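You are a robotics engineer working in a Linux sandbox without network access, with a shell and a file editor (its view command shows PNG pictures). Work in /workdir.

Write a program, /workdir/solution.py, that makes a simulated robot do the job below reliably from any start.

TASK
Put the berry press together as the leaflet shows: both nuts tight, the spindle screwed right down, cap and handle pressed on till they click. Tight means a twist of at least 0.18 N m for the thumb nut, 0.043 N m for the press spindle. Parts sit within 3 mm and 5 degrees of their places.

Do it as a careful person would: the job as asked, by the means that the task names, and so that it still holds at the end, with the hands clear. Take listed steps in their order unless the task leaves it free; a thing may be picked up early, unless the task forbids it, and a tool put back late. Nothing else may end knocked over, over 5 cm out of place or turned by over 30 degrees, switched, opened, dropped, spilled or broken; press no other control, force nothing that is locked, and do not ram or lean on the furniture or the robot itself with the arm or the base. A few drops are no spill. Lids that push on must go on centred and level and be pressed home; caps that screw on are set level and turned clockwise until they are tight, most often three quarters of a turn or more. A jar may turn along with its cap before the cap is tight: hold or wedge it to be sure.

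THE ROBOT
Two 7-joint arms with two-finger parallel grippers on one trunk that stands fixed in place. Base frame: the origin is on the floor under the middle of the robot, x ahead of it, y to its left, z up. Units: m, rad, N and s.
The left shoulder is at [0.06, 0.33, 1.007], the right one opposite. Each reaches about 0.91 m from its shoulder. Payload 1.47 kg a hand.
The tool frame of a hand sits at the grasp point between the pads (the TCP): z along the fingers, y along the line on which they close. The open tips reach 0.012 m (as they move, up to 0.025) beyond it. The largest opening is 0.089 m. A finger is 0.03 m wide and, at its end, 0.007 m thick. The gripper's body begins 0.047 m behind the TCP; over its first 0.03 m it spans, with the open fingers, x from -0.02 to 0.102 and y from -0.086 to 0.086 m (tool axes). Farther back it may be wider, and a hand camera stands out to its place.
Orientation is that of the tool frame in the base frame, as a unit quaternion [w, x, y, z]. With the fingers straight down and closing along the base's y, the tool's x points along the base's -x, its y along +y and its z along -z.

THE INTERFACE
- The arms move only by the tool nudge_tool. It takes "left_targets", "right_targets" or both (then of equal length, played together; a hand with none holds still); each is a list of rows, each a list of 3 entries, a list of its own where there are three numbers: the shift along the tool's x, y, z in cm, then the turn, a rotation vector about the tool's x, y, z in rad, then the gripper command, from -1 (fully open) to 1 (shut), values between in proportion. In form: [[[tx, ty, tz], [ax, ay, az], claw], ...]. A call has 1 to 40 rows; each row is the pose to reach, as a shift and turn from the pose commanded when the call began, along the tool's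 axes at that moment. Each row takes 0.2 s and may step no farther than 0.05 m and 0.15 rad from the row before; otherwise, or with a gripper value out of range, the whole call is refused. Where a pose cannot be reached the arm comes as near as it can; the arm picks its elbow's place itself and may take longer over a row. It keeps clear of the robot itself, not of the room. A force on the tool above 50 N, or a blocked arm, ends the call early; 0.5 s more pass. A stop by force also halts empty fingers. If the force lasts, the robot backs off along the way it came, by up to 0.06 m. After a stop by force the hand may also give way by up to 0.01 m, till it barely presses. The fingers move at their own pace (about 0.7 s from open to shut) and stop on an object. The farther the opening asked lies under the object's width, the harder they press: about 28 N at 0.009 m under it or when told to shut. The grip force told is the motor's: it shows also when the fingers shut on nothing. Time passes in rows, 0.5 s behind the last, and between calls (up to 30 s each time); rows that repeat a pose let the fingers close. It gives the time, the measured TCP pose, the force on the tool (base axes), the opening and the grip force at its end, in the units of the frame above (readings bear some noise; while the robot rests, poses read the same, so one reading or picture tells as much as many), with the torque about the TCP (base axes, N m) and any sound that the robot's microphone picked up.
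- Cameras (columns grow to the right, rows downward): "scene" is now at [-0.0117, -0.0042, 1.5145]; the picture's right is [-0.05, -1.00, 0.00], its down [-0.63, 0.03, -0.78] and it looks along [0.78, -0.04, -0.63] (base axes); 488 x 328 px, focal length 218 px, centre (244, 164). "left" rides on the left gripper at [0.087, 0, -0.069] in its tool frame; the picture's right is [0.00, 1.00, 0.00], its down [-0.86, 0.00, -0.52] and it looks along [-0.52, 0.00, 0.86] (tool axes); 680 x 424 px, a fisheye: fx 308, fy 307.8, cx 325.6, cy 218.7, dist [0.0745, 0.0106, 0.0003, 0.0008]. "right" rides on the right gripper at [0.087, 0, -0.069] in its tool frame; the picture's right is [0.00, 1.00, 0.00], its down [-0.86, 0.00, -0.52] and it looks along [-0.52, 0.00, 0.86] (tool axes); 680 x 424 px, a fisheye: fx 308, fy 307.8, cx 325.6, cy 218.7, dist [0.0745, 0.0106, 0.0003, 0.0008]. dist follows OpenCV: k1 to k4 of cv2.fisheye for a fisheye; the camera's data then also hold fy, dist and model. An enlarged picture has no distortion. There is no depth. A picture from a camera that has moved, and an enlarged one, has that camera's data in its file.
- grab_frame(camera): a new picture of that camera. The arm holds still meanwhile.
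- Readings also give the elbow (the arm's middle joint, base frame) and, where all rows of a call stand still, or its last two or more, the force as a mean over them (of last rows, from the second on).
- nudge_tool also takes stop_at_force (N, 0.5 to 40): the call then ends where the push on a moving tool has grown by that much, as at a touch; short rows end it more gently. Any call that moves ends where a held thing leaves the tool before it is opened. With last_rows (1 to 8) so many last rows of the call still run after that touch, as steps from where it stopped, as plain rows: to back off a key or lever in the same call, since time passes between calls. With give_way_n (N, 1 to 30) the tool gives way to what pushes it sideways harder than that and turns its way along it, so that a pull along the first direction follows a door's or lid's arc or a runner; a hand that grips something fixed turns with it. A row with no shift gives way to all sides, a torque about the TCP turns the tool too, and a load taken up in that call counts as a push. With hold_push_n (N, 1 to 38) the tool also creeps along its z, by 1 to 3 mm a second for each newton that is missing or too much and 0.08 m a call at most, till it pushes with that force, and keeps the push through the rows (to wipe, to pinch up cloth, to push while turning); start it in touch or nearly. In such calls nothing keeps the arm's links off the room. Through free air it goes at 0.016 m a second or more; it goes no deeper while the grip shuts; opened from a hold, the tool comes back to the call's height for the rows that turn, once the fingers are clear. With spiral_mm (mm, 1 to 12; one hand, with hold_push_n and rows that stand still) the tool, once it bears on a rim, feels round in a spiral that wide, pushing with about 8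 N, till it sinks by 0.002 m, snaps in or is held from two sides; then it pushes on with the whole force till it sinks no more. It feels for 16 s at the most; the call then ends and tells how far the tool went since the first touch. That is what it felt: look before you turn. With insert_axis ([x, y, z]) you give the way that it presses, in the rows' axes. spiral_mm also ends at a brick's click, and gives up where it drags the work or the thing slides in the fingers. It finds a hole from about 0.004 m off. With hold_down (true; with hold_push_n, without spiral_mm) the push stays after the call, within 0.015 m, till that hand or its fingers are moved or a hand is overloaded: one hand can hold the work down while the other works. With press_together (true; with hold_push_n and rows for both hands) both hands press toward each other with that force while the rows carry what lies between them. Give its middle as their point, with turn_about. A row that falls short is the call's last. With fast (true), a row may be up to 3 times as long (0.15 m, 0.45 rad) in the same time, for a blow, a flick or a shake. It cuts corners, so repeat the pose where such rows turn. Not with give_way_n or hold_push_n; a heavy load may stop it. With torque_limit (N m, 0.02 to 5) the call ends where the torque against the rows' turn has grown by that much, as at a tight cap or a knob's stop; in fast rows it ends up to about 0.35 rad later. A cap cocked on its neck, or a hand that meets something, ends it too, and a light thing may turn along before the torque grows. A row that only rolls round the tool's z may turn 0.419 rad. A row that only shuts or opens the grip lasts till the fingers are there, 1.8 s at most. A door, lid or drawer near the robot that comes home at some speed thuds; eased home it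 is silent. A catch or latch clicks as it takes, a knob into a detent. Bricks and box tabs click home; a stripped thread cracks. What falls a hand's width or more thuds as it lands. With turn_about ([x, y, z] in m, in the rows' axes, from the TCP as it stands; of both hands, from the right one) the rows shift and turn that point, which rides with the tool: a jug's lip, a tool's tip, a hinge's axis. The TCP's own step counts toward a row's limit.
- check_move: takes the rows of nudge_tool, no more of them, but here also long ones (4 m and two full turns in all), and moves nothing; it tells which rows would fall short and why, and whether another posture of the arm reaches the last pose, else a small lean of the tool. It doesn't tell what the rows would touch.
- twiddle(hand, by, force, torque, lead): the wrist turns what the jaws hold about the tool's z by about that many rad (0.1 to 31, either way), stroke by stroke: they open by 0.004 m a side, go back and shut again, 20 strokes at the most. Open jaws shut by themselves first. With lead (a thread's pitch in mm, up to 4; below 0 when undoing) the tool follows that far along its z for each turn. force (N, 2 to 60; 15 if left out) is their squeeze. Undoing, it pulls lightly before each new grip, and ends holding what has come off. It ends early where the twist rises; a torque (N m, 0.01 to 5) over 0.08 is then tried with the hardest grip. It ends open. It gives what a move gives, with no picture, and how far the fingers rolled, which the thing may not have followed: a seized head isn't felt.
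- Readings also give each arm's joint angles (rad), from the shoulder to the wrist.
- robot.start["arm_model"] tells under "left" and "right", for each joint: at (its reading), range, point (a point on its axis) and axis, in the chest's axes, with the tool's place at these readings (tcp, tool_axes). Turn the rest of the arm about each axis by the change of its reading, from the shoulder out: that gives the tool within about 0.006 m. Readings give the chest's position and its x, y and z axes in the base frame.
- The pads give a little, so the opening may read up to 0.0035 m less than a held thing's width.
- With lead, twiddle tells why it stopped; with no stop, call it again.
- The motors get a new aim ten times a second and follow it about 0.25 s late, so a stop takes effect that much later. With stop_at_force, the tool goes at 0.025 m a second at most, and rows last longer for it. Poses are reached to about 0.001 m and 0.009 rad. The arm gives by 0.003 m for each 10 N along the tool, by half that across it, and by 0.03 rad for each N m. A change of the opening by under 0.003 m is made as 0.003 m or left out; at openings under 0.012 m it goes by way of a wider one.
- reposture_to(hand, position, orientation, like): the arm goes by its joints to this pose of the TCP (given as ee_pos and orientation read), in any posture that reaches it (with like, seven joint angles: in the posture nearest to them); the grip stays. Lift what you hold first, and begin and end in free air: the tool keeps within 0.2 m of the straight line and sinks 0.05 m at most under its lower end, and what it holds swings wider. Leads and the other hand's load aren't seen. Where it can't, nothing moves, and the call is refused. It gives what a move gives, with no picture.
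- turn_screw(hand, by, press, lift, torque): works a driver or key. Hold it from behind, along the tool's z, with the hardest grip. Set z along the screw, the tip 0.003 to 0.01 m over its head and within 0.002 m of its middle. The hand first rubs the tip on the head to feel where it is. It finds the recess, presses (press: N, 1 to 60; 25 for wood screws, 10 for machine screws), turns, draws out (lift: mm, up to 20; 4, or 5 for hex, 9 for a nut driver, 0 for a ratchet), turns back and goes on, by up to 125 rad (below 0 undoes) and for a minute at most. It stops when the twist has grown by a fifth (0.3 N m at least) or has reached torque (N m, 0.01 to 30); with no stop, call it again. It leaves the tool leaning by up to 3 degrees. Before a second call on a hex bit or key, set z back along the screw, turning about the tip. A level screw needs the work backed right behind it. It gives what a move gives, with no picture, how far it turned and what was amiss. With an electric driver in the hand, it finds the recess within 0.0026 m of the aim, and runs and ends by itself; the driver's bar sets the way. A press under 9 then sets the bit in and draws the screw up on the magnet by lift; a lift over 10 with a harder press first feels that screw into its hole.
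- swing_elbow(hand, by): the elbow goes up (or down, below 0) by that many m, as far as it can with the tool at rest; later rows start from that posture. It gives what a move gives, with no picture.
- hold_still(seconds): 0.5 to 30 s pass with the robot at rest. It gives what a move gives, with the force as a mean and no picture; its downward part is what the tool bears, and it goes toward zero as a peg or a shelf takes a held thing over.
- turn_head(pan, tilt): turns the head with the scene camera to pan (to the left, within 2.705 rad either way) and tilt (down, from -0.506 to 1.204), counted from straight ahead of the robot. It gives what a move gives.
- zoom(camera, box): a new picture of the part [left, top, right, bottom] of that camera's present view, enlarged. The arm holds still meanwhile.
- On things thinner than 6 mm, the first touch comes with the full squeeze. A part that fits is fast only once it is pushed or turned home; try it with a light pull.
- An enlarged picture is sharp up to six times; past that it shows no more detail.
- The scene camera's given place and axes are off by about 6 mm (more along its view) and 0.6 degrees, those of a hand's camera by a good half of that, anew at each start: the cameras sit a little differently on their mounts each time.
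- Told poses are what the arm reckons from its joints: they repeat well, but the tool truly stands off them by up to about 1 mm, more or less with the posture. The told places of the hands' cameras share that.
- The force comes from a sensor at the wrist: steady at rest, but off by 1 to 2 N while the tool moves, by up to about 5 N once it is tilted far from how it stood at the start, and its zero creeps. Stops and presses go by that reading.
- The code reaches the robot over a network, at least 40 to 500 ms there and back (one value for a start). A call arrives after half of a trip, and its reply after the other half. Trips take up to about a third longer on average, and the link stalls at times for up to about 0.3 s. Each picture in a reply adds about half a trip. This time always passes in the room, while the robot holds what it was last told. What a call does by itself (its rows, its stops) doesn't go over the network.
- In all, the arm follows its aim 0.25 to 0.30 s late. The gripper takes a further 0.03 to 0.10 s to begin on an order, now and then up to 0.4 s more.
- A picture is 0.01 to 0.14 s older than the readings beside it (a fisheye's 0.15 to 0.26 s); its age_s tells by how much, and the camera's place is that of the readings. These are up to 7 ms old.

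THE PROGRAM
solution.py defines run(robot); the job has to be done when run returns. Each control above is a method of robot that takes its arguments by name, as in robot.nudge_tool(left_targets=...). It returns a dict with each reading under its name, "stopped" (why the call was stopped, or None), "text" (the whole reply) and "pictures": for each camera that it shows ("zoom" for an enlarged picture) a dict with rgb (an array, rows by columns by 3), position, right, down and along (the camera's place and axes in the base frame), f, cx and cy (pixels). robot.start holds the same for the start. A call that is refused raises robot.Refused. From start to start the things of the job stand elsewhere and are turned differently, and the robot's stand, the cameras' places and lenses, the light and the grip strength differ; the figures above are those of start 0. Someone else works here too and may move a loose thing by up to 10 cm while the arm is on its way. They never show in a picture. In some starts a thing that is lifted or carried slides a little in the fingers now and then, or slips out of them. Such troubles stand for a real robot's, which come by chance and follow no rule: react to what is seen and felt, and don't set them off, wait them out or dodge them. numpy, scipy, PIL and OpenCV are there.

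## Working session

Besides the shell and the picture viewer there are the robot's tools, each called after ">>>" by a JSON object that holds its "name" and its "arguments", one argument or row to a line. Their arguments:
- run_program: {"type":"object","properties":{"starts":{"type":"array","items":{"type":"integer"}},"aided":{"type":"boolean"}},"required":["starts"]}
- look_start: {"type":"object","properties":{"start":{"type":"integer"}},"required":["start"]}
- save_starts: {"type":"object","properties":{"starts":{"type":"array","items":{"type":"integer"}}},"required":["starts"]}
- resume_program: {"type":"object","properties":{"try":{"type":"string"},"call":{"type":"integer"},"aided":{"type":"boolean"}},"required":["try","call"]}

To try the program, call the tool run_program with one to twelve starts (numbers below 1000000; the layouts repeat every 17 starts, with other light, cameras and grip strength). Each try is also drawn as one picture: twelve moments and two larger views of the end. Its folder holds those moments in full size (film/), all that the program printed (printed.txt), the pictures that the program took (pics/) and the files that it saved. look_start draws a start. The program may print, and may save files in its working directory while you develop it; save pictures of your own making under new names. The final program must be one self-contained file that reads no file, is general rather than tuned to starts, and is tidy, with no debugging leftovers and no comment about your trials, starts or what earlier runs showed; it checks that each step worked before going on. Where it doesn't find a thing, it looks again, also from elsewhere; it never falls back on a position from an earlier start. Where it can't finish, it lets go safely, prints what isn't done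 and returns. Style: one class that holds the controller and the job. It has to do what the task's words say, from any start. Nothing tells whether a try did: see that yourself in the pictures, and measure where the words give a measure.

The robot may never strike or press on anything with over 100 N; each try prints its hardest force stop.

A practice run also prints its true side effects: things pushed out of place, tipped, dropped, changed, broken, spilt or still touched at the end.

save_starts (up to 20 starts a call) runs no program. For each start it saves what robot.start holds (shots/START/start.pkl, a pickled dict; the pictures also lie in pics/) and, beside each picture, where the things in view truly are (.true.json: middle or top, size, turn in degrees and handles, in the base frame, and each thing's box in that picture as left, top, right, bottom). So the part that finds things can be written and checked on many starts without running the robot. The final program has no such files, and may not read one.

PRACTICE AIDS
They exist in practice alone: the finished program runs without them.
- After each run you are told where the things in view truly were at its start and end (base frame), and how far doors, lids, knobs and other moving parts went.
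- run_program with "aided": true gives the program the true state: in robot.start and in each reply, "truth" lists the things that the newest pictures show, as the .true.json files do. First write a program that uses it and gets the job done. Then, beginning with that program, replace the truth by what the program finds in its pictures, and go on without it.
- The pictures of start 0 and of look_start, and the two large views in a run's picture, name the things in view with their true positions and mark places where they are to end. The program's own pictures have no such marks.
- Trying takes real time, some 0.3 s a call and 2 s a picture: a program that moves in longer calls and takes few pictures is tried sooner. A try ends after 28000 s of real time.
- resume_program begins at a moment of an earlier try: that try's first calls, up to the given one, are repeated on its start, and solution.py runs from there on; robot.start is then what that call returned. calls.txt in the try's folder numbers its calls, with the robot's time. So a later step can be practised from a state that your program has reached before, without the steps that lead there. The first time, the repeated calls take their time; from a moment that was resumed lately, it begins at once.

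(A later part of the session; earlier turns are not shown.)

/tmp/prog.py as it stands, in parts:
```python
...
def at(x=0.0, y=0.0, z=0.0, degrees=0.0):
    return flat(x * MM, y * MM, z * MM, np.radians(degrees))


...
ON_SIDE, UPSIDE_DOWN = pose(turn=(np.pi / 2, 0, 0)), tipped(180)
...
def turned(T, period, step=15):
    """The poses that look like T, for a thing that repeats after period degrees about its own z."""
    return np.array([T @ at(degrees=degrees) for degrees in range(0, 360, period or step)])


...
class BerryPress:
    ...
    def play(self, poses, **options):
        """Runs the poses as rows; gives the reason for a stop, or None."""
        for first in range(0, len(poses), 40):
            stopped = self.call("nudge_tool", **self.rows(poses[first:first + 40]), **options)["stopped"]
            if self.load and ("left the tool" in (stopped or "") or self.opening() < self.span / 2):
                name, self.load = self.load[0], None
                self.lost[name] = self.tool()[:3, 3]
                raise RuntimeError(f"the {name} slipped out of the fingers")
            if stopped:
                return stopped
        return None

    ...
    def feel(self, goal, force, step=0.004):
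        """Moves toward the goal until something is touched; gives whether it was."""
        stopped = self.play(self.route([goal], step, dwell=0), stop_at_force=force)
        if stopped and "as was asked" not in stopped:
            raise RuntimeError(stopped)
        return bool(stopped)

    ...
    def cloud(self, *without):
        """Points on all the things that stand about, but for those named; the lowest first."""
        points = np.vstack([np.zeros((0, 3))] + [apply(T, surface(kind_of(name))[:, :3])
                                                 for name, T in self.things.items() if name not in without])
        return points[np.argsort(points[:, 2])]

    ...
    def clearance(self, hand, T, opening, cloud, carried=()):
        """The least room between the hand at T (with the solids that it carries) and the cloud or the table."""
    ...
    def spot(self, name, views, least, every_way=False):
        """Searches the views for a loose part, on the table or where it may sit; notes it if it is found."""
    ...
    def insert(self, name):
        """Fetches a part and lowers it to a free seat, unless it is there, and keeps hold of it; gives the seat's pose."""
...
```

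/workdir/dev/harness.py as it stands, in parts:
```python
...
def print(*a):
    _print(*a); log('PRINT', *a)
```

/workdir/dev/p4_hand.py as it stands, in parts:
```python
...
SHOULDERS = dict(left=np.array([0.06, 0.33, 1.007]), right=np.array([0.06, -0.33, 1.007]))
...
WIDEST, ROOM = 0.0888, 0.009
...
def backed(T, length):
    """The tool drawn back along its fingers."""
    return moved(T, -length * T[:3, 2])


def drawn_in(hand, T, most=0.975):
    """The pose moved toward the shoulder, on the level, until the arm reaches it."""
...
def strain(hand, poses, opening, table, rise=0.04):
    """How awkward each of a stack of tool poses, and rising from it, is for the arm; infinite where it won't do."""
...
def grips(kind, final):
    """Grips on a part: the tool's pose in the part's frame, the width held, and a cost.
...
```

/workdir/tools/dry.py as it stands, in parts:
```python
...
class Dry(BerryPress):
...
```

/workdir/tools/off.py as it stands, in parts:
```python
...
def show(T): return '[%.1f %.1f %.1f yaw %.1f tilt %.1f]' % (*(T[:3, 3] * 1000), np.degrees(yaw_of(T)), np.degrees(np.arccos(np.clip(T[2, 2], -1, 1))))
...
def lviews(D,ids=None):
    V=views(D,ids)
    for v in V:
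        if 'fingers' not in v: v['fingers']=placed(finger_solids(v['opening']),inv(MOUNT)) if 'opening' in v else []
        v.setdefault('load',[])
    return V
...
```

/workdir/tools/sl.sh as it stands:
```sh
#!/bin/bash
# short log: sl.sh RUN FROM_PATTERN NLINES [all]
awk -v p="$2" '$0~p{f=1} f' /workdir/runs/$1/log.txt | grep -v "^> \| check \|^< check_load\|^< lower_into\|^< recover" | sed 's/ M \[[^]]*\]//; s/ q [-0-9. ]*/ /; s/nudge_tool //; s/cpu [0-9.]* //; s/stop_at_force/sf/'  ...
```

>>> {"name": "run_program", "arguments": {
  "starts": [47,51,36,37]
}}

```text
start 47: the program ran to its end; ended at 1159 s after 412 calls; force stops 0; side effects: none; picture: runs/021_start47/film.png
truly, at the start (base frame, m): press pan middle [0.684, 0.037, 0.851], turned -83.0 degrees; spout sieve middle [0.558, -0.437, 0.76], turned -35.0 degrees; oak stave middle [0.689, 0.4, 0.793], turned -98.0 degrees; oak stave middle [0.681, 0.348, 0.793], turned -98.0 degrees; oak stave middle [0.674, 0.297, 0.793], turned -98.0 degrees; oak stave middle [0.666, 0.245, 0.793], turned -98.0 degrees; oak stave middle [0.748, 0.391, 0.793], turned -98.0 degrees; oak stave middle [0.741, 0.34, 0.793], turned -98.0 degrees; oak stave middle [0.733, 0.288, 0.793], turned -98.0 degrees; oak stave middle [0.726, 0.237, 0.793], turned -98.0 degrees; basket hoop middle [0.482, 0.239, 0.754], turned -91.0 degrees; press ram middle [0.54, 0.413, 0.791], turned -1.0 degrees; press yoke middle [0.744, -0.324, 0.753], turned -97.0 degrees; thrust cap middle [0.436, -0.275, 0.746], turned -82.0 degrees; thumb nut middle [0.544, -0.327, 0.748], turned -152.0 degrees; thumb nut middle [0.614, -0.335, 0.748], turned 101.0 degrees
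truly, at the end (base frame, m): press pan middle [0.561, 0.043, 0.851], turned -82.0 degrees; spout sieve middle [0.476, 0.031, 0.804], turned 26.0 degrees; oak stave middle [0.546, 0.093, 0.839], turned -149.0 degrees; oak stave middle [0.621, 0.074, 0.839], turned 121.0 degrees; oak stave middle [0.561, -0.008, 0.839], turned 166.0 degrees; oak stave middle [0.588, 0.098, 0.839], turned 166.0 degrees; oak stave middle [0.527, 0.017, 0.839], turned -60.0 degrees; oak stave middle [0.628, 0.032, 0.839], turned -104.0 degrees; oak stave middle [0.521, 0.059, 0.839], turned 76.0 degrees; oak stave middle [0.603, -0.002, 0.839], turned -149.0 degrees; basket hoop middle [0.575, 0.044, 0.887], turned -115.0 degrees; press ram middle [0.575, 0.045, 0.863], turned -38.0 degrees; press yoke middle [0.574, 0.046, 0.943], turned -82.0 degrees; thrust cap middle [0.575, 0.045, 0.912], turned -58.0 degrees; thumb nut middle [0.589, -0.053, 0.958], turned -155.0 degrees; thumb nut middle [0.56, 0.144, 0.958], turned 144.0 degrees
Trouble: stopped in row 25 (left hand): the held thing left the tool; the commanded pose is now the measured one
Trouble: the sieve slipped out of the fingers
ALL DONE
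t 1159 calls 412 cpu 42

start 51: the program ran to its end; ended at 388 s after 194 calls; force stops 0; side effects: none; picture: runs/021_start51/film.png
truly, at the start (base frame, m): press pan middle [0.664, 0.081, 0.851], turned -89.0 degrees; spout sieve middle [0.461, 0.048, 0.76], turned -172.0 degrees; oak stave middle [0.665, 0.437, 0.793], turned -84.0 degrees; oak stave middle [0.671, 0.386, 0.793], turned -84.0 degrees; oak stave middle [0.677, 0.334, 0.793], turned -84.0 degrees; oak stave middle [0.682, 0.282, 0.793], turned -84.0 degrees; oak stave middle [0.725, 0.444, 0.793], turned -84.0 degrees; oak stave middle [0.731, 0.392, 0.793], turned -84.0 degrees; oak stave middle [0.736, 0.341, 0.793], turned -84.0 degrees; oak stave middle [0.742, 0.289, 0.793], turned -84.0 degrees; basket hoop middle [0.527, 0.323, 0.754], turned 83.0 degrees; press ram middle [0.58, 0.571, 0.791], turned 131.0 degrees; press yoke middle [0.785, -0.21, 0.753], turned 178.0 degrees; thrust cap middle [0.534, -0.166, 0.746], turned -107.0 degrees; thumb nut middle [0.617, -0.248, 0.748], turned -50.0 degrees; thumb nut middle [0.8, -0.286, 0.748], turned 149.0 degrees
truly, at the end (base frame, m): press pan middle [0.544, 0.039, 0.851], turned -89.0 degrees; spout sieve middle [0.458, 0.038, 0.804], turned -141.0 degrees; oak stave middle [0.538, -0.012, 0.839], turned 158.0 degrees; oak stave middle [0.578, 0.09, 0.839], turned -22.0 degrees; oak stave middle [0.609, 0.061, 0.839], turned -67.0 degrees; oak stave middle [0.536, 0.089, 0.839], turned 23.0 degrees; oak stave middle [0.507, 0.06, 0.839], turned 68.0 degrees; oak stave middle [0.579, -0.012, 0.839], turned 23.0 degrees; oak stave middle [0.609, 0.019, 0.839], turned 69.0 degrees; oak stave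 middle [0.667, 0.151, 0.745], turned 100.0 degrees; basket hoop middle [0.527, 0.323, 0.754], turned 83.0 degrees; press ram middle [0.58, 0.571, 0.791], turned 131.0 degrees; press yoke middle [0.785, -0.21, 0.753], turned 178.0 degrees; thrust cap middle [0.534, -0.166, 0.746], turned -107.0 degrees; thumb nut middle [0.617, -0.248, 0.748], turned -50.0 degrees; thumb nut middle [0.8, -0.286, 0.748], turned 149.0 degrees
Trouble: the stave 5 slipped out of the fingers
Trouble: no grip was found on the stave 5
Trouble: no grip was found on the stave 5
Trouble: no grip was found on the stave 5
Trouble: no grip was found on the stave 5
Trouble: no grip was found on the stave 5
Trouble: no grip was found on the stave 5
Trouble: no grip was found on the stave 5
GAVE UP at put stave 8 in
t 388 calls 194 cpu 51

start 36: the program ran to its end; ended at 1079 s after 383 calls; force stops 0; side effects: none; picture: runs/021_start36/film.png
truly, at the start (base frame, m): press pan middle [0.637, 0.037, 0.851], turned -86.0 degrees; spout sieve middle [0.392, 0.125, 0.76], turned 73.0 degrees; oak stave middle [0.668, 0.414, 0.793], turned -101.0 degrees; oak stave middle [0.659, 0.363, 0.793], turned -101.0 degrees; oak stave middle [0.649, 0.312, 0.793], turned -101.0 degrees; oak stave middle [0.64, 0.261, 0.793], turned -101.0 degrees; oak stave middle [0.727, 0.403, 0.793], turned -101.0 degrees; oak stave middle [0.718, 0.352, 0.793], turned -101.0 degrees; oak stave middle [0.708, 0.301, 0.793], turned -101.0 degrees; oak stave middle [0.699, 0.25, 0.793], turned -101.0 degrees; basket hoop middle [0.457, 0.261, 0.754], turned -172.0 degrees; press ram middle [0.432, 0.403, 0.791], turned 0.0 degrees; press yoke middle [0.725, -0.221, 0.753], turned -96.0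 degrees; thrust cap middle [0.495, -0.23, 0.746], turned -134.0 degrees; thumb nut middle [0.656, -0.287, 0.748], turned -54.0 degrees; thumb nut middle [0.599, -0.341, 0.748], turned -164.0 degrees
truly, at the end (base frame, m): press pan middle [0.535, 0.07, 0.851], turned -86.0 degrees; spout sieve middle [0.449, 0.062, 0.804], turned 62.0 degrees; oak stave middle [0.598, 0.096, 0.839], turned 117.0 degrees; oak stave middle [0.531, 0.019, 0.839], turned 162.0 degrees; oak stave middle [0.566, 0.123, 0.839], turned 162.0 degrees; oak stave middle [0.5, 0.046, 0.839], turned -63.0 degrees; oak stave middle [0.6, 0.053, 0.839], turned -108.0 degrees; oak stave middle [0.496, 0.088, 0.839], turned 72.0 degrees; oak stave middle [0.573, 0.022, 0.839], turned -153.0 degrees; basket hoop middle [0.549, 0.07, 0.887], turned 163.0 degrees; press ram middle [0.55, 0.07, 0.863], turned -41.0 degrees; press yoke middle [0.549, 0.071, 0.943], turned -86.0 degrees; thrust cap middle [0.55, 0.07, 0.912], turned -114.0 degrees; thumb nut middle [0.556, -0.029, 0.958], turned -39.0 degrees; thumb nut middle [0.541, 0.17, 0.958], turned -159.0 degrees; press spindle middle [0.549, 0.071, 0.955], turned -63.0 degrees
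Trouble: the spindle has been moved
ALL DONE
t 1079 calls 383 cpu 44

start 37: the program ran to its end; ended at 1159 s after 418 calls; force stops 0; side effects: none; picture: runs/021_start37/film.png
truly, at the start (base frame, m): press pan middle [0.569, 0.091, 0.851], turned -98.0 degrees; spout sieve middle [0.722, 0.126, 0.76], turned 44.0 degrees; oak stave middle [0.632, 0.427, 0.793], turned -92.0 degrees; oak stave middle [0.63, 0.375, 0.793], turned -92.0 degrees; oak stave middle [0.628, 0.323, 0.793], turned -92.0 degrees; oak stave middle [0.626, 0.272, 0.793], turned -92.0 degrees; oak stave middle [0.692, 0.425, 0.793], turned -92.0 degrees; oak stave middle [0.69, 0.373, 0.793], turned -92.0 degrees; oak stave middle [0.688, 0.321, 0.793], turned -92.0 degrees; oak stave middle [0.686, 0.269, 0.793], turned -92.0 degrees; basket hoop middle [0.452, 0.333, 0.754], turned 8.0 degrees; press ram middle [0.516, 0.517, 0.791], turned -104.0 degrees; press yoke middle [0.745, -0.287, 0.753], turned -69.0 degrees; thrust cap middle [0.396, -0.03, 0.746], turned -15.0 degrees; thumb nut middle [0.594, -0.198, 0.748], turned -91.0 degrees; thumb nut middle [0.625, -0.299, 0.748], turned -148.0 degrees
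truly, at the end (base frame, m): press pan middle [0.528, 0.084, 0.851], turned -100.0 degrees; spout sieve middle [0.443, 0.099, 0.804], turned 32.0 degrees; oak stave middle [0.553, 0.028, 0.839], turned -168.0 degrees; oak stave middle [0.512, 0.035, 0.839], turned 147.0 degrees; oak stave middle [0.57, 0.129, 0.839], turned -33.0 degrees; oak stave middle [0.487, 0.07, 0.839], turned -78.0 degrees; oak stave middle [0.495, 0.112, 0.839], turned 57.0 degrees; oak stave middle [0.594, 0.094, 0.839], turned 102.0 degrees; oak stave middle [0.587, 0.052, 0.839], turned 58.0 degrees; basket hoop middle [0.541, 0.082, 0.887], turned -17.0 degrees; press ram middle [0.541, 0.082, 0.863], turned -144.0 degrees; press yoke middle [0.541, 0.081, 0.943], turned 80.0 degrees; thrust cap middle [0.541, 0.082, 0.912], turned 5.0 degrees; thumb nut middle [0.523, -0.017, 0.958], turned -118.0 degrees; thumb nut middle [0.558, 0.18, 0.958], turned -172.0 degrees; press spindle middle [0.541, 0.081, 0.955], turned -128.0 degrees
Trouble: the spindle slipped out of the fingers
ALL DONE
t 1159 calls 418 cpu 58
```

```bash
cd /workdir; ls runs | tail -6; tools/sl.sh 021_start51 "put stave 8" 60 all
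```

```text
020_start48
020_start63
021_start36
021_start37
021_start47
021_start51
===== put stave 8 in
  #183 t=346 left n=21  pos [742.7, 289.2, 908.7] F [1.1, -0.2, -0.2] op 17.9 
  #184 picture 48 left f=1396
    locate stave 5 0.84
< locate True stave 5 [742.2 288.8 745.8 yaw -173.9 tilt 0.0] d [0.41 -0.17 -0.09 | -0.03 0.03 0.00]
  #185 t=348 left n=3  pos [742.0, 287.6, 877.8] F [0.5, -0.3, -0.3] op 17.9 
  #186 t=350 left n=7 {'sf': 5} pos [741.7, 289.3, 847.5] F [0.6, -0.6, 0.3] op 17.9 
  #187 t=351 left n=2  pos [741.7, 289.3, 847.7] F [0.4, -0.3, 0.2] op 10.1 
< take  held [0.53 -0.00 101.89 | -127.28 -127.28 -0.00]
  #188 t=353 left n=9 {'sf': 18} pos [742.4, 289.8, 887.1] F [0.7, -0.2, -0.4] op 10.1 
  #189 t=358 left n=37  pos [580.0, 141.8, 1098.0] F [0.6, -0.4, 0.0] op 0.0 STOP row 20 (left hand): the held thing left the tool
     extra {'heard': 'thud'}
PRINT Trouble: the stave 5 slipped out of the fingers
  #190 t=360 left n=6  pos [499.5, 141.8, 1090.4] F [0.5, 0.3, 0.3] op 88.9 
  #191 picture 49 left f=386
  #192 picture 50 left f=1036
    spot stand rack 0.75 [703.3 363.1 739.4 yaw 6.1 tilt 0.0]
    spot stave 5 ['0.90', '0.01', '0.03'] [620.2 143.5 742.5 yaw 9.5 tilt 90.0]
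< look_for  rack [703.3 363.1 739.4 yaw 6.1 tilt 0.0] d [-0.15 -0.33 -0.87 | 0.00 0.00 -0.05]; stave 5 [620.2 143.5 742.5 yaw 9.5 tilt 90.0] d 
< take  
< take  
< take  
< take  
< take  
< stage FAILED RuntimeError('no grip was found on the stave 5')
PRINT Trouble: no grip was found on the stave 5
< take  
< take  
< take  
< take  
< take  
< stage FAILED RuntimeError('no grip was found on the stave 5')
PRINT Trouble: no grip was found on the stave 5
< take  
< take  
< take  
< take  
< take  
< stage FAILED RuntimeError('no grip was found on the stave 5')
PRINT Trouble: no grip was found on the stave 5
< take  
< take  
< take  
< take  
< take  
< stage FAILED RuntimeError('no grip was found on the stave 5')
PRINT Trouble: no grip was found on the stave 5
< take  
< take  
< take  
< take  
< take  
< stage FAILED RuntimeError('no grip was found on the stave 5')
PRINT Trouble: no grip was found on the stave 5
< take  
< take  
< take  
< take  
< take  
< stage FAILED RuntimeError('no grip was found on the stave 5')
```

View /workdir/runs/021_start51/film.png

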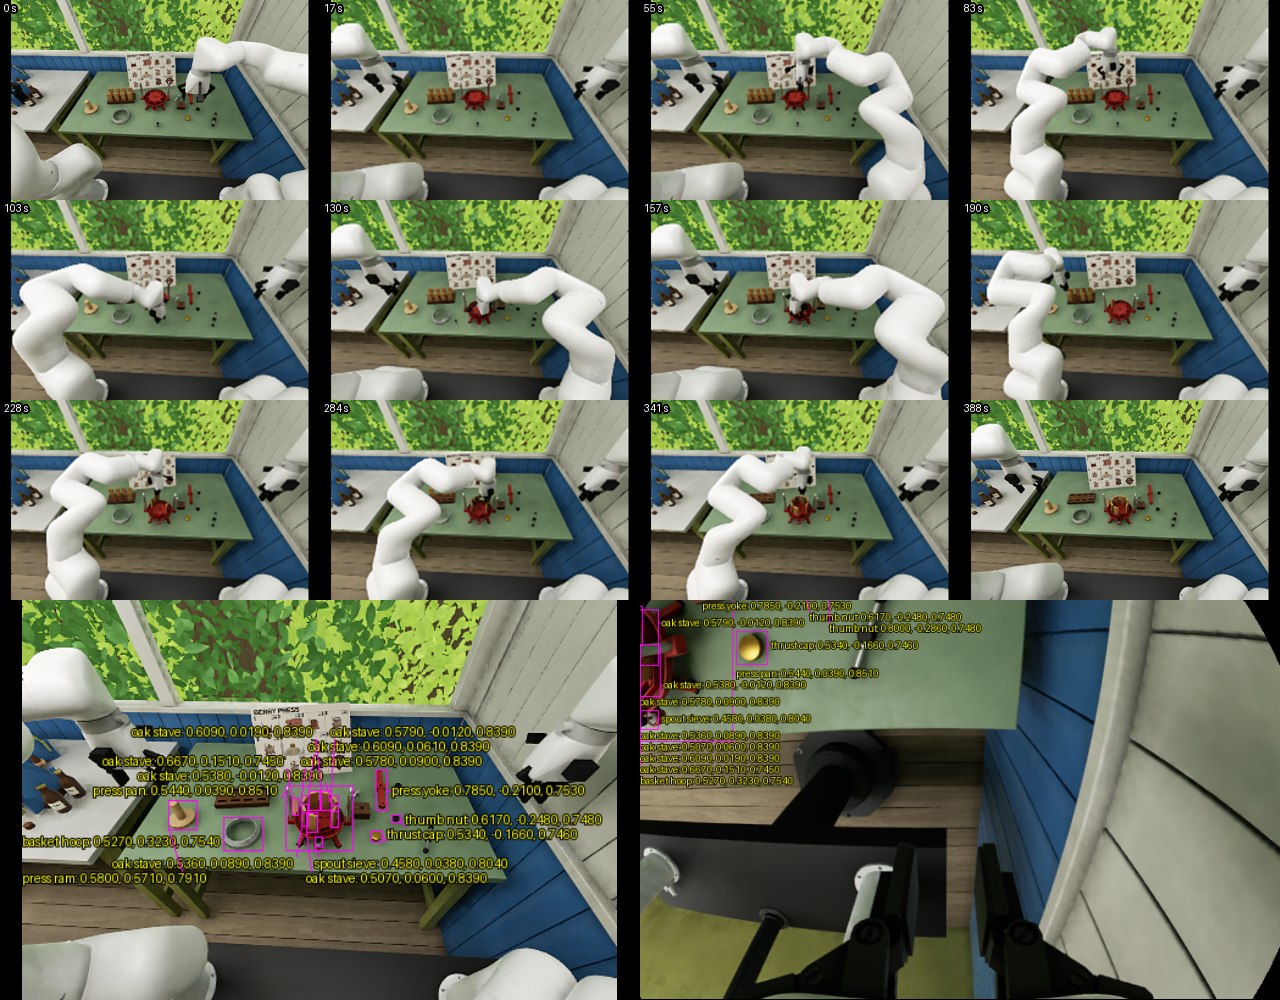

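```bash
cd /workdir; cat tools/dry.py tools/drop.py tools/util.py; for s in 47 36 37; do grep -n "Trouble" runs/021_start$s/log.txt; done
```

```text
from off import *
import traceback
class Dry(BerryPress):
    def __init__(s,n):
        super().__init__(Fake(n)); s.__dict__.update(pickle.load(open(f'/workdir/v/world{n}.pkl','rb'))); s.hand='left'; s.notes=[]; s.worst=1
        for k,T in list(s.things.items()):
            if k not in s.hosts: s.note(k,resting(kind_of(k),T,s.table) if k!='pan' else flat(*T[:2,3],s.table,yaw_of(T)))
        for h in SHOULDERS: s.hand=h; s.setp(upright(SHOULDERS[h]*[1,1.4,1]+[0.36,0,0.09],0.0))
    def setp(s,T):
        x,y,z,w=Rotation.from_matrix(T[:3,:3]).as_quat(); s.reading[s.hand+'_ee_pos']=T[:3,3].copy(); s.reading[s.hand+'_orientation']=[w,x,y,z]
        q=list(s.reading[s.hand+'_joint angles']); q[6]=0; s.reading[s.hand+'_joint angles']=q
    def play(s,poses,**o):
        s.setp(poses[-1]); s.reading[s.hand+'_opening']=s.gap[s.hand] or getattr(s,'w',0)
    def travel(s,goal):
        mv=s.move
        def move(*ways,**k):
            cl=s.cloud(); op=s.opening() if s.load else max(s.opening(),s.gap[s.hand]); R=s.route(ways,0.02,0.2,0)
            c=[s.clearance(s.hand,T,op,cl,s.carried()) for T in R]
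            if min(c)<min(0.002,c[0]-0.001): s.notes.append('TIGHT%.0f@%d/%d'%(min(c)*1000,np.argmin(c),len(c)))
            mv(*ways,**k)
        s.move=move; super().travel(goal); del s.move
    def grip(s,name,grip,width):
        s.w=width; T=s.things[name]@grip; super().grip(name,grip,width); s.notes.append('%s%s%.0f'%(name.replace('stave ','s').replace(' ','')+':',s.hand[0],np.degrees(np.arccos(min(1,-T[2,2])))))
    def locate(s,name,reach=0): return True
    def check_load(s,held): pass
    def look_for(s,name): del s.lost[name]
    def call(s,*a,**k): return {}
    def confirm(s,name,seat): s.things[name]=seat
    def reaches(s,hand,ways): s.use(hand); return True
    def lower_into(s,host,seat,depth):
        T=s.things[host]@seat@inv(s.load[1]); s.travel(drawn_in(s.hand,moved(T,UP*(depth+0.018)),0.99)); s.move(T)
    def press_on(s,n): s.put_in(n)
    def screw_on(s,n):
        seat=s.insert(n); s.let_go(SEATS[kind_of(n)][0]); s.things[n]=seat; s.things[n][2,3]=s.things['pan'][2,3]+THREADS[kind_of(n)][2]*MM
    def pull_pan(s,hand,grip,shift): s.notes.append('pull %s %s'%(hand[0],(shift[:2]*1000).round())); s.note('pan',moved(s.things['pan'],shift))
    def get_ready(s): pass
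if __name__=='__main__':
  for n in map(int,sys.argv[1:]):
    b=Dry(n); t=time.time()
    try:
        for words,step in b.steps(): step()
    except Exception as e:
        b.notes.append('FAIL '+words+' '+(repr(e) if isinstance(e,RuntimeError) else traceback.format_exc()))
    print(n,'t%.0f'%(time.time()-t),'short %.0f'%(1000*b.shortfall(b.things['pan'])),' '.join(x for x in b.notes if not (x[0]=='s' and x[1].isdigit() and x.endswith('l0'))),flush=True)
# dry run: parts in all their rests at random places
from dry import *
rng=np.random.default_rng(int(sys.argv[1]))
order=['sieve','stave 1','ram','spindle']
for n in map(int,sys.argv[2:]):
    b=Dry(n); out=[]
    import copy
    for words,step in b.steps():
        name=next((k for k in order if k in words),None)
        if name:
            if name=='stave 1': name=min(STAVES,key=lambda name: norm(b.things[name][:3, 3] - SHOULDERS["left"]))
            for k,(rest,period) in enumerate(RESTS[kind_of(name)]):
                if k==0 and kind_of(name) not in('stave','spindle'): continue
                c=copy.deepcopy(b); c.notes=[]; c.forget(name); pl=c.places_for(name,rest,360); T=pl[rng.integers(len(pl))][0]; c.things[name]=T; t=time.time()
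                try:
                    c.insert(name); r=''
                except RuntimeError as e: r='FAIL '+str(e)+' '+show(c.things[name])
                print(n,name,k,show(T),'t%.0f'%(time.time()-t),' '.join(x.split(':')[-1] for x in c.notes),r,flush=True)
        step()
import json,glob,numpy as np,cv2
from scipy.spatial.transform import Rotation as Rot
np.set_printoptions(precision=4,suppress=True,linewidth=200)
def load(D):
    L=[json.loads(l) for l in open(D+'/shots.jsonl')]
    fs=sorted(glob.glob(D+'/pics/*zoom.json'))
    out=[]
    for l,f in zip([l for l in L if l['tag']!='frame'],fs):
        p=json.load(open(f)); T=np.eye(4); T[:3,:3]=Rot.from_matrix(np.array([p['right'],p['down'],p['along']]).T).as_matrix(); T[:3,3]=p['position']
        out.append(dict(l,id=f.split('/')[-1][:3],rgb=cv2.imread(f[:-4]+'png')[...,::-1].copy(),T=T,f=p['f'],cx=p['cx'],cy=p['cy']))
    return out
def proj(v,X):
    c=(np.asarray(X)-v['T'][:3,3])@v['T'][:3,:3]
    return c[...,:2]/c[...,2:]*v['f']+[v['cx'],v['cy']]
def ray(v,uv):
    d=v['T'][:3,:3]@np.array([(uv[0]-v['cx'])/v['f'],(uv[1]-v['cy'])/v['f'],1]); return v['T'][:3,3],d/np.linalg.norm(d)
def tri(pairs):
    A=np.zeros((3,3));b=np.zeros(3)
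    for v,uv in pairs:
        o,d=ray(v,uv); M=np.eye(3)-np.outer(d,d); A+=M; b+=M@o
    X=np.linalg.solve(A,b); return X,[np.round(proj(v,X)-uv,1) for v,uv in pairs]
def rect(v,O,ex,ey,half,n=700,grid=0.01,gain=1.0):
    s=np.linspace(-half,half,n); X=np.array(O)+s[None,:,None]*np.array(ex)-s[:,None,None]*np.array(ey)
    uv=proj(v,X).astype(np.float32); im=cv2.remap(v['rgb'],uv[...,0],uv[...,1],cv2.INTER_CUBIC)
    im=(255*(im/255.)**(1/gain)).astype(np.uint8); ov=im.copy()
    for g in np.arange(-int(half/grid),int(half/grid)+1):
        k=int(round((g*grid+half)/(2*half)*(n-1))); cv2.line(ov,(k,0),(k,n),(255,255,255),1); cv2.line(ov,(0,k),(n,k),(255,255,255),1)
        cv2.putText(im,'%d'%round(g*grid*1000),(k+1,10),0,0.35,(255,255,0)); cv2.putText(im,'%d'%round(-g*grid*1000),(0,k-1),0,0.35,(255,255,0))
    return cv2.addWeighted(im,0.8,ov,0.2,0)
def save(name,ims,cols):
    h=max(i.shape[0] for i in ims);w=max(i.shape[1] for i in ims);M=np.zeros((h*((len(ims)+cols-1)//cols),w*cols,3),np.uint8)
    for k,i in enumerate(ims): M[k//cols*h:k//cols*h+i.shape[0],k%cols*w:k%cols*w+i.shape[1]]=i
    cv2.imwrite(name,M[...,::-1])
73:PRINT Trouble: stopped in row 25 (left hand): the held thing left the tool; the commanded pose is now the measured one
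93:PRINT Trouble: the sieve slipped out of the fingers
712:PRINT Trouble: the spindle has been moved
744:PRINT Trouble: the spindle slipped out of the fingers
```

```bash
cd /workdir; cat tools/off.py; sed -n 55,125p runs/021_start47/log.txt | sed 's/ M \[[^]]*\]//; s/ q [-0-9. ]*/ /; s/nudge_tool //; s/cpu [0-9.]* //; s/stop_at_force/sf/' | cut -c1-200
```

```text
# offline access to the program
import sys,time,json; sys.path.insert(0,'/workdir/tools')
from lv import *
log=lambda *a:None
PARTS=sorted(glob.glob('/workdir/dev/p[0-9]*.py'))
exec(compile(''.join(open(p).read() for p in PARTS),'/tmp/prog.py','exec')); open('/tmp/prog.py','w').write(''.join(open(p).read() for p in PARTS))
def show(T): return '[%.1f %.1f %.1f yaw %.1f tilt %.1f]' % (*(T[:3, 3] * 1000), np.degrees(yaw_of(T)), np.degrees(np.arccos(np.clip(T[2, 2], -1, 1))))
def rel(T): return '[%.2f %.2f %.2f | %.2f %.2f %.2f]' % (*(T[:3, 3] * 1000), *np.degrees(turn_of(T)))
def truth(s):
    th={}
    for f in glob.glob(f'/workdir/shots/{s%17}/pics/*.true.json'):
        for t in json.load(open(f))['things']: th[(t['name'],*t['centre'][:2])]=t
    out=[]
    for t in th.values():
        k=t['name'].split()[-1]; T=flat(*t['centre'][:2],0.74,np.radians(t['yaw']))
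        if k=='pan': T=T@at(0,13.5)
        if k=='stave': T=T@at(0,0,6,90)
        if k!='spindle': out.append((k,T))
    return out
class Fake:
    Refused=ValueError
    def __init__(s,n=0): s.start=pickle.load(open(f'/workdir/shots/{n%17}/start.pkl','rb'))
def lviews(D,ids=None):
    V=views(D,ids)
    for v in V:
        if 'fingers' not in v: v['fingers']=placed(finger_solids(v['opening']),inv(MOUNT)) if 'opening' in v else []
        v.setdefault('load',[])
    return V
def overlay(b,v,name,T,gain=1.6,size=500,pad=25,without=()):
    s=outline(MODELS[kind_of(name)],inv(v['T'])@T,v,b.covers(v,name,*without)); im=(255*(v['rgb']/255.)**(1/gain)).astype(np.uint8)
    if len(s['index'])<4: return cv2.resize(im,(size,size))
    off,st=find_edges(v,s,3.0); px=s['pixels']; lo=np.maximum(px.min(0)-pad,0).astype(int); hi=np.minimum(px.max(0)+pad,680).astype(int)
    im=im[lo[1]:hi[1],lo[0]:hi[0]]; k=size/max(im.shape[:2]); im=cv2.resize(im,None,fx=k,fy=k,interpolation=cv2.INTER_CUBIC)
    for p,o,t in zip((px-lo+0.5)*k-0.5,off,st): cv2.circle(im,(int(p[0]*8),int(p[1]*8)),9,(0,255,255) if abs(o)<1.5 and t>0.4 else (255,0,255),-1,cv2.LINE_AA,3)
    return im
def state(run,cp):
    st,_=pickle.load(open(f'/workdir/runs/{run}/cp_{cp}.pkl','rb')); b=BerryPress(Fake(0)); b.__dict__.update(st); return b
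< refine  leaflet [870.6 102.5 741.2 yaw 7.1 tilt 0.0] d [6.36 1.41 7.59 | 0.00 0.00 0.03]; rack [707.3 318.5 739.7 yaw -8.5 tilt 0.0] d [6.04 0.86 7.73 | -0.00 0.00 -0.04]; block [644.7 -169.4 739.9 
CHECKPOINT 35 look over the table t=86 cpu 17
===== bring the pan within reach
> pull_pan left
  #36 t=96 left n=29  pos [637.4, 56.0, 888.3] F [0.3, -0.1, -0.2] op 7.2 
> locate pan
  #37 picture 12 left f=340
    locate pan 0.93
< locate True pan [697.2 39.2 739.0 yaw -82.7 tilt 0.1] d [-0.19 -0.42 -0.32 | 0.07 0.00 0.07]
  #38 t=97 left n=4  pos [636.9, 55.4, 844.0] F [0.1, -0.1, 0.1] op 7.2 
  #39 t=100 left n=7 {'sf': 5} pos [637.7, 55.3, 828.6] F [0.1, 0.2, 0.8] op 7.2 STOP row 7 (left hand): asked
  #40 t=101 left n=2  pos [637.3, 55.6, 828.4] F [-2.2, 0.7, 0.5] op 4.0 
  #41 t=102 left n=4  pos [633.7, 56.3, 828.7] F [13.9, -3.3, 0.1] op 4.0 
  #42 t=108 left n=25  pos [501.2, 55.5, 830.4] F [0.2, -0.2, 0.0] op 0.0 STOP row 25 (left hand): the held thing left the tool
  #43 t=109 left n=3  pos [503.9, 55.3, 830.4] F [-5.9, 0.4, 2.1] op 0.0 
  #44 t=111 left n=2  pos [503.8, 55.4, 830.4] F [-0.8, -0.1, -0.1] op 7.6 
  #45 t=113 left n=5  pos [509.0, 55.8, 901.1] F [0.3, -0.2, -0.3] op 8.0 
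< pull_pan FAILED RuntimeError('stopped in row 25 (left hand): the held thing left the tool; the commanded pose is now the measured one')
PRINT Trouble: stopped in row 25 (left hand): the held thing left the tool; the commanded pose is now the measured one
> recover
  #46 t=114 left n=2  pos [508.9, 55.9, 900.9] F [0.4, -0.3, -0.2] op 12.0 
  #47 t=117 left n=10 {'sf': 12} pos [509.6, 55.3, 940.7] F [0.3, -0.2, -0.3] op 12.0 
< recover  
CHECKPOINT 47 bring the pan within reach t=117 cpu 19
===== put the sieve in
> take sieve True 0.015
  #48 t=121 left n=15  pos [420.5, 462.3, 1097.3] F [0.2, -0.2, -0.2] op 12.0 
  #49 check every row is in reach
  #50 t=124 right n=8  pos [556.9, -436.9, 852.2] F [0.2, 0.4, -0.4] op 24.8 
> locate sieve
  #51 picture 13 right f=1702
    locate sieve 0.80
< locate True sieve [557.6 -436.9 739.1 yaw 165.0 tilt 0.0] d [0.33 -0.06 -0.10 | 0.00 0.00 0.00]
  #52 t=125 right n=3  pos [557.3, -436.2, 821.2] F [0.5, 0.4, 0.0] op 24.8 
  #53 t=127 right n=6 {'sf': 5} pos [558.1, -437.5, 791.9] F [0.5, 0.4, -0.4] op 24.8 
  #54 t=128 right n=2  pos [558.2, -437.4, 792.0] F [0.6, 0.5, 0.1] op 16.0 
< take  held [-0.76 -0.00 52.88 | -0.00 -180.00 -0.00]
  #55 t=131 right n=9 {'sf': 18} pos [558.5, -437.2, 831.6] F [0.4, 0.5, 0.1] op 0.0 STOP row 9 (right hand): the held thing left the tool
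PRINT Trouble: the sieve slipped out of the fingers
> recover
  #56 t=132 right n=2  pos [558.5, -437.2, 831.5] F [0.3, 0.4, -0.1] op 4.0 
  #57 t=135 right n=10 {'sf': 12} pos [558.4, -437.5, 872.2] F [0.4, 0.5, -0.2] op 4.0 
< recover  
> look_for sieve
  #58 t=137 right n=7  pos [478.0, -437.2, 1089.6] F [0.3, 0.2, -0.5] op 88.4 
  #59 picture 14 right f=386
  #60 picture 15 right f=1038
    spot sieve ['0.71', '0.00'] [558.1 -437.0 736.9 yaw 0.0 tilt 0.0]
< look_for  sieve [558.1 -437.0 736.9 yaw 0.0 tilt 0.0] d 
> take sieve True 0.015
  #61 check every row is in reach
  #62 t=142 right n=7  pos [558.8, -435.5, 849.0] F [0.2, 0.4, -0.2] op 25.2 
> locate sieve
  #63 picture 16 right f=1702
    locate sieve 0.82
< locate True sieve [557.1 -437.4 738.9 yaw 165.0 tilt 0.0] d [-0.96 -0.45 2.07 | 0.00 0.00 0.00]
  #64 t=143 right n=3  pos [556.6, -437.7, 821.8] F [0.4, 0.4, 0.0] op 25.2 
  #65 t=145 right n=7 {'sf': 5} pos [557.4, -437.8, 791.1] F [0.4, 0.3, -0.2] op 25.2 
  #66 t=147 right n=2  pos [557.0, -438.0, 792.1] F [0.0, 0.3, -0.2] op 15.6 
< take  held [-0.04 -0.00 53.18 | -0.00 -180.00 -0.00]
  #67 t=149 right n=9 {'sf': 18} pos [557.2, -437.5, 831.8] F [0.2, 0.3, -0.5] op 15.6 
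> lower_into pan 0.015
  #68 t=154 right n=21  pos [465.9, 26.9, 867.2] F [0.1, 0.4, 0.0] op 15.6 
> check_load
  #69 picture 17 right f=1137
    load 0 [-0.64 -0.02 -0.61 | 0.29 -0.37 0.00] 0.75
    load 0.08 [-0.34 -0.02 -0.90 | 0.28 -0.39 0.00] 0.76
    load 0.08 [0.17 -0.15 9.35 | 0.12 0.25 0.00] 0.32
    load 0.08 [0.02 -0.14 10.25 | 0.18 0.04 0.00] 0.36
< check_load  
> locate pan
```

```bash
cd /workdir; tools/sl.sh 021_start37 "screw the spindle" 120 all
```

```text
===== screw the spindle on
< take  
< take  
< take  
  #329 t=903 left n=9  pos [418.8, 461.9, 1096.2] F [0.2, 0.6, -0.3] op 0.0 
  #331 t=906 right n=11  pos [535.7, -141.7, 828.1] F [-0.3, -0.4, -0.1] op 20.9 
  #332 picture 78 right f=1146
    locate spindle 0.63
< locate True spindle [528.8 -167.7 745.9 yaw 75.3 tilt 82.7] d [-0.58 -3.11 0.06 | -0.00 0.00 1.09]
  #333 t=908 right n=3  pos [535.1, -146.9, 798.5] F [-0.2, 0.2, 0.4] op 20.9 
  #334 t=910 right n=7 {'sf': 5} pos [533.6, -147.4, 768.6] F [-0.4, 0.1, -0.3] op 20.9 
  #335 t=911 right n=2  pos [533.4, -147.6, 768.4] F [0.0, 0.3, -0.1] op 11.3 
< take  held [-19.56 -0.00 23.47 | -137.89 0.00 -115.70]
  #336 t=913 right n=9 {'sf': 18} pos [533.8, -147.9, 802.3] F [0.0, 0.2, 0.3] op 0.0 STOP row 8 (right hand): the held thing left the tool
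< stage FAILED RuntimeError('the spindle slipped out of the fingers')
PRINT Trouble: the spindle slipped out of the fingers
  #337 t=914 right n=2  pos [533.9, -147.8, 802.5] F [-0.2, 0.3, 0.4] op 4.1 
  #338 t=917 right n=10 {'sf': 12} pos [533.5, -145.7, 842.3] F [-0.3, 0.2, -0.2] op 4.1 
  #339 t=920 right n=13  pos [454.1, -148.4, 1089.9] F [-0.4, -0.2, 0.8] op 88.7 
  #340 picture 79 right f=386
  #341 picture 80 right f=1013
    spot stand block 0.80 [594.9 -119.6 737.5 yaw 88.7 tilt 0.0]
    spot spindle ['0.58', '0.00', '0.00'] [525.9 -181.9 745.1 yaw 75.0 tilt 82.7]
< look_for  block [594.9 -119.6 737.5 yaw 88.7 tilt 0.0] d [1.50 -3.09 -3.15 | 0.00 0.00 -0.61]; spindle [525.9 -181.9 745.1 yaw 75.0 tilt 82.7] d 
< take  
< take  
< take  
  #343 t=931 right n=14  pos [533.5, -149.3, 826.1] F [0.0, 0.1, -0.2] op 20.9 
  #344 picture 81 right f=1220
    locate spindle 0.54
< locate True spindle [522.3 -181.5 745.8 yaw 71.2 tilt 82.7] d [-3.64 0.38 0.74 | -0.00 0.00 -3.83]
  #345 t=932 right n=3  pos [532.9, -151.9, 797.9] F [0.3, 0.3, -0.2] op 20.9 
  #346 t=934 right n=7 {'sf': 5} pos [532.2, -151.9, 767.2] F [-0.1, 0.0, -0.4] op 20.9 
  #347 t=936 right n=2  pos [532.4, -152.0, 767.2] F [-0.1, -0.1, -0.1] op 11.3 
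< take  held [-30.13 -0.00 22.83 | -137.89 0.00 -115.70]
  #348 t=938 right n=9 {'sf': 18} pos [531.9, -151.6, 807.7] F [-0.1, -0.1, -1.4] op 11.3 
  #349 t=942 right n=17  pos [452.3, -109.8, 797.1] F [0.2, 0.2, -1.0] op 11.3 
  #350 picture 82 right f=768
    load 0 [0.17 0.26 0.19 | 0.01 -0.16 0.09] 0.48
    load 0.08 [-0.18 0.35 0.93 | 0.03 -0.18 0.22] 0.51
    load 0.08 [-0.23 0.28 1.06 | 0.01 -0.01 0.11] 0.51
    load 0.08 [0.05 -0.09 11.25 | 0.00 0.01 0.01] 0.21
  #351 t=944 right n=3  pos [452.0, -110.0, 777.5] F [-0.1, -0.1, -1.4] op 11.3 
  #352 t=946 right n=12 {'sf': 3} pos [452.4, -109.3, 767.1] F [0.3, -0.1, -0.3] op 11.3 STOP row 8 (right hand): asked
  #353 t=947 right n=2  pos [452.3, -109.3, 767.1] F [0.2, -0.1, -0.2] op 22.3 
  #354 t=949 right n=4  pos [454.1, -108.3, 816.9] F [-0.1, 0.3, 0.0] op 22.3 
< let_go  spindle [425.6 -124.9 745.5 yaw 29.7 tilt 82.3] d 
  #355 t=953 right n=18  pos [344.9, -124.8, 1089.5] F [-0.4, -0.2, 0.7] op 88.7 
  #356 picture 83 right f=386
  #357 picture 84 right f=1011
    spot stand block 0.81 [593.7 -122.4 738.6 yaw 88.5 tilt 0.0]
    spot spindle ['0.52', '0.00', '0.00'] [424.1 -121.4 743.6 yaw 25.5 tilt 82.7]
< look_for  block [593.7 -122.4 738.6 yaw 88.5 tilt 0.0] d [-1.22 -2.85 1.08 | -0.00 -0.00 -0.24]; spindle [424.1 -121.4 743.6 yaw 25.5 tilt 82.7] d [-1.49 3.50 -2.49 | 0.00 -0.00 -4.51]
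< stage  block [593.7 -122.4 738.6 yaw 88.5 tilt 0.0] d [-1.22 -2.85 1.08 | -0.00 -0.00 -0.24]; spindle [424.1 -121.4 743.6 yaw 25.5 tilt 82.7] d [-101.84 60.44 -1.47 | 0.00 -0.00 -49.49]
< take  
  #359 t=961 right n=22  pos [512.3, -98.8, 823.2] F [0.2, 0.6, -1.4] op 33.9 
  #360 picture 85 right f=1699
    locate spindle 0.59
< locate True spindle [427.3 -124.4 746.0 yaw 44.2 tilt 82.7] d [3.17 -2.94 2.39 | -0.00 0.00 3.67]
  #361 t=963 right n=3  pos [496.9, -100.1, 802.3] F [0.4, 0.6, -1.0] op 33.9 
  #362 t=965 right n=7 {'sf': 5} pos [479.6, -101.7, 777.8] F [0.2, 0.8, -1.1] op 33.9 
  #363 t=966 right n=2  pos [479.6, -101.7, 777.7] F [0.3, 0.7, -1.2] op 26.1 
< take  held [-30.20 -0.00 57.84 | -163.14 0.00 -76.07]
  #364 t=968 right n=9 {'sf': 18} pos [479.4, -102.1, 817.3] F [0.5, 0.8, -1.9] op 26.1 
  #365 t=974 right n=25  pos [536.4, 56.5, 1032.0] F [0.0, -1.5, 0.5] op 25.5 
  #366 picture 86 right f=1239
    load 0 [0.27 0.24 0.03 | -0.02 0.07 0.05] 0.62
    load 0.08 [0.61 -0.14 2.87 | -0.04 -0.04 -0.03] 0.74
    load 0.08 [0.60 -0.08 3.36 | 0.05 -0.01 -0.02] 0.70
    load 0.08 [0.62 -0.04 5.28 | 0.10 -0.01 -0.01] 0.63
  #367 picture 87 right f=515
    locate yoke 0.88
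< locate True yoke [539.5 82.7 931.0 yaw 78.9 tilt 0.2] d [-0.81 1.67 1.47 | 0.02 0.09 -0.76]
  #368 t=976 right n=4  pos [534.8, 57.7, 1026.6] F [-0.3, -0.9, 0.4] op 25.5 
  #369 t=980 right n=19 {'sf': 4} pos [535.8, 57.4, 996.9] F [0.7, -1.5, 1.2] op 25.5 STOP row 17 (right hand): asked
OFF spindle True [-0.30 -1.06 -3.16 | 0.20 -0.14 -0.10]
  #370 t=981 right n=2  pos [534.4, 58.1, 996.8] F [-0.6, -1.5, 1.0] op 36.8 
  #371 t=983 right n=4  pos [527.9, 20.4, 1029.4] F [0.0, -1.2, 1.3] op 36.8 
< let_go  spindle [540.4 82.2 933.8 yaw 78.8 tilt 0.4] d 
  #372 t=986 right n=13  pos [419.4, -462.1, 1096.4] F [0.0, -0.1, -0.3] op 36.8 
< stage  spindle [540.4 82.2 935.5 yaw 79.7 tilt 0.2] d [116.34 203.61 191.93 | 67.88 -52.00 44.19]
  #373 t=987 right n=2  pos [420.5, -461.5, 1096.9] F [-0.2, 0.1, -0.2] op 36.8 
  #375 t=990 left n=10  pos [540.4, 80.7, 1067.8] F [0.6, 0.8, -0.7] op 33.9 
  #376 picture 88 left f=1704
    locate spindle 0.72
< locate True spindle [543.5 78.9 935.4 yaw -25.3 tilt 0.7] d [3.02 -3.25 -0.09 | -0.52 -0.46 -0.02]
  #377 t=991 left n=3  pos [542.7, 80.3, 1038.6] F [0.7, 0.5, -0.4] op 33.9 
  #378 t=993 left n=7 {'sf': 5} pos [543.0, 79.5, 1008.4] F [0.7, 0.5, -0.2] op 33.9 
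  #379 t=994 left n=2  pos [542.9, 80.1, 1008.6] F [0.4, 2.2, 0.1] op 25.5 
< take  held [0.15 -0.00 73.17 | -180.00 -0.00 -0.00]
  #380 t=996 left n=4  pos [542.6, 80.3, 1008.6] F [9.8, -2.4, -0.2] op 25.5 
  #381 t=1059 twiddle left n=0 {'by': 25, 'lead': 4, 'force': 15, 'torque': 0.08} pos [540.6, 81.1, 997.7] F [0.3, 0.6, -0.4] op 38.9 
     extra {'fingers rolled': 18.5, 'strokes': 7}
  #382 t=1102 twiddle left n=0 {'by': 25, 'lead': 4, 'force': 15, 'torque': 0.08} pos [540.8, 81.3, 994.0] F [0.5, 0.7, -0.6] op 38.9 STOP the twist at the wrist rose to the torque asked for
     extra {'fingers rolled': 6.336, 'strokes': 5}
  #383 t=1104 left n=4  pos [540.4, 81.5, 1044.4] F [0.4, 0.6, -0.5] op 38.9 
  #384 picture 89 left f=1708
CONFIRM spindle [-0.48 0.25 -4.59 | 0.00 -0.01 -3.39] 0.53
  #385 t=1105 left n=3  pos [539.6, 82.6, 1034.9] F [0.4, 0.8, -0.5] op 0.0 
  #386 t=1106 left n=3  pos [539.8, 82.8, 1024.5] F [0.5, 1.0, -0.5] op 0.0 
  #387 t=1109 left n=11 {'sf': 3} pos [539.9, 82.9, 1015.2] F [0.4, 0.8, -0.1] op 0.0 STOP row 8 (left hand): asked
RISE spindle -0.1 the twist at the wrist rose to the torque asked for
  #388 t=1110 left n=4  pos [539.8, 83.1, 1035.1] F [0.4, 0.6, -0.6] op 0.0 
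CHECKPOINT 388 screw the spindle on t=1110 cpu 56
===== press the handle on
  #389 t=1113 left n=12  pos [417.7, 461.7, 1097.5] F [0.5, 0.8, -0.6] op 0.0 
  #391 t=1116 right n=10  pos [494.6, -247.8, 826.9] F [0.2, 0.0, -0.3] op 32.8 
  #392 picture 90 right f=757
    locate handle 0.59
< locate True handle [492.8 -252.3 740.3 yaw -116.9 tilt 0.0] d [-1.18 -3.74 0.38 | -0.00 0.00 -5.23]
  #393 t=1118 right n=3  pos [492.6, -252.6, 796.7] F [0.2, -0.1, -0.1] op 32.8 
  #394 t=1120 right n=6 {'sf': 5} pos [492.4, -253.2, 766.5] F [0.0, -0.7, 0.2] op 32.8 
  #395 t=1121 right n=2  pos [492.5, -252.8, 766.7] F [0.0, -0.2, 0.7] op 23.5 
< take  held [0.54 -0.00 26.38 | -0.00 -180.00 -0.00]
  #396 t=1123 right n=9 {'sf': 18} pos [492.4, -253.0, 807.0] F [-0.1, -0.4, -0.3] op 23.5 
  #397 t=1128 right n=18  pos [540.4, 83.7, 1034.3] F [0.1, -0.2, -0.5] op 23.5 
  #398 picture 91 right f=472
    load 0 [0.04 -0.09 -0.26 | 0.07 -0.03 0.84] 0.46
    load 0.08 [0.26 0.05 -0.47 | 0.00 0.13 1.11] 0.51
    load 0.08 [-0.06 0.14 3.89 | -0.03 -0.07 0.70] 0.25
```

```bash
cd /workdir/tools; cat lv.py | head -30; cat > /tmp/d1.py <<'E'
import sys; sys.path.insert(0,'/workdir/tools')
from dry import *
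import off
V=lviews('/workdir/runs/021_start51',[50]); v=V[0]
b=Dry(0); b.__dict__.update(v['state']); b.lost={}; b.notes=[]
name='stave 5'; b.spot(name,[v],0.28,True); print(show(b.things[name]))
T=b.things[name]; cloud=b.cloud(name)
starts=turned(T,180); starts=np.vstack([starts, starts @ at(z=95) @ UPSIDE_DOWN])
for hand in SHOULDERS:
  for g,w,c in grips('stave',False):
    s=strain(hand,starts@g,w+ROOM,b.table)
    for k in np.flatnonzero(np.isfinite(s)):
        P=starts[k]@g; cl=[b.clearance(hand,x,w+ROOM,cloud)*1000 for x in (P,backed(P,0.03),drawn_in(hand,backed(P,0.06),0.985))]
        if c<0.7: print(hand,k,'%.2f %.2f'%(c,s[k]),np.round(P[:3,3]*1000),np.round(P[:3,2],2),np.round(cl,1))
E
export OMP_NUM_THREADS=1 OPENBLAS_NUM_THREADS=1; python3 /tmp/d1.py | head -50
```

```text
import pickle,glob,cv2,numpy as np,sys,os
np.set_printoptions(precision=4,suppress=True,linewidth=200)
def views(D,ids=None):
    V=[];f=open(D+'/views.pkl','rb')
    while True:
        try: V.append(pickle.load(f))
        except EOFError: break
    fs=sorted(glob.glob(D+'/pics/*zoom.png'),key=lambda s:int(os.path.basename(s).split('_')[0])); fs=fs[len(fs)-len(V):]
    out=[]
    for v,p in zip(V,fs):
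        if ids is not None and v['id'] not in ids: continue
        v['file']=p; v['rgb']=cv2.imread(p)[...,::-1].copy(); v['soft']=cv2.GaussianBlur(v['rgb'].astype(np.float32),(0,0),0.8); out.append(v)
    return out
def sheet(name,ims,cols,scale=1.0):
    ims=[cv2.resize(i,None,fx=scale,fy=scale,interpolation=cv2.INTER_AREA if scale<1 else cv2.INTER_CUBIC) for i in ims]
    h=max(i.shape[0] for i in ims);w=max(i.shape[1] for i in ims);M=np.zeros((h*((len(ims)+cols-1)//cols),w*cols,3),np.uint8)
    for k,i in enumerate(ims): M[k//cols*h:k//cols*h+i.shape[0],k%cols*w:k%cols*w+i.shape[1]]=i
    cv2.imwrite(name,M[...,::-1])
if __name__=='__main__':
    ids=[int(a) for a in sys.argv[4:]]; V={v['id']:v for v in views(sys.argv[1],ids)}
    sheet('/workdir/v/a.png',[V[i]['rgb'] for i in ids],int(sys.argv[2]),float(sys.argv[3]))
[620.2 143.2 742.0 yaw 9.8 tilt 90.0]
```

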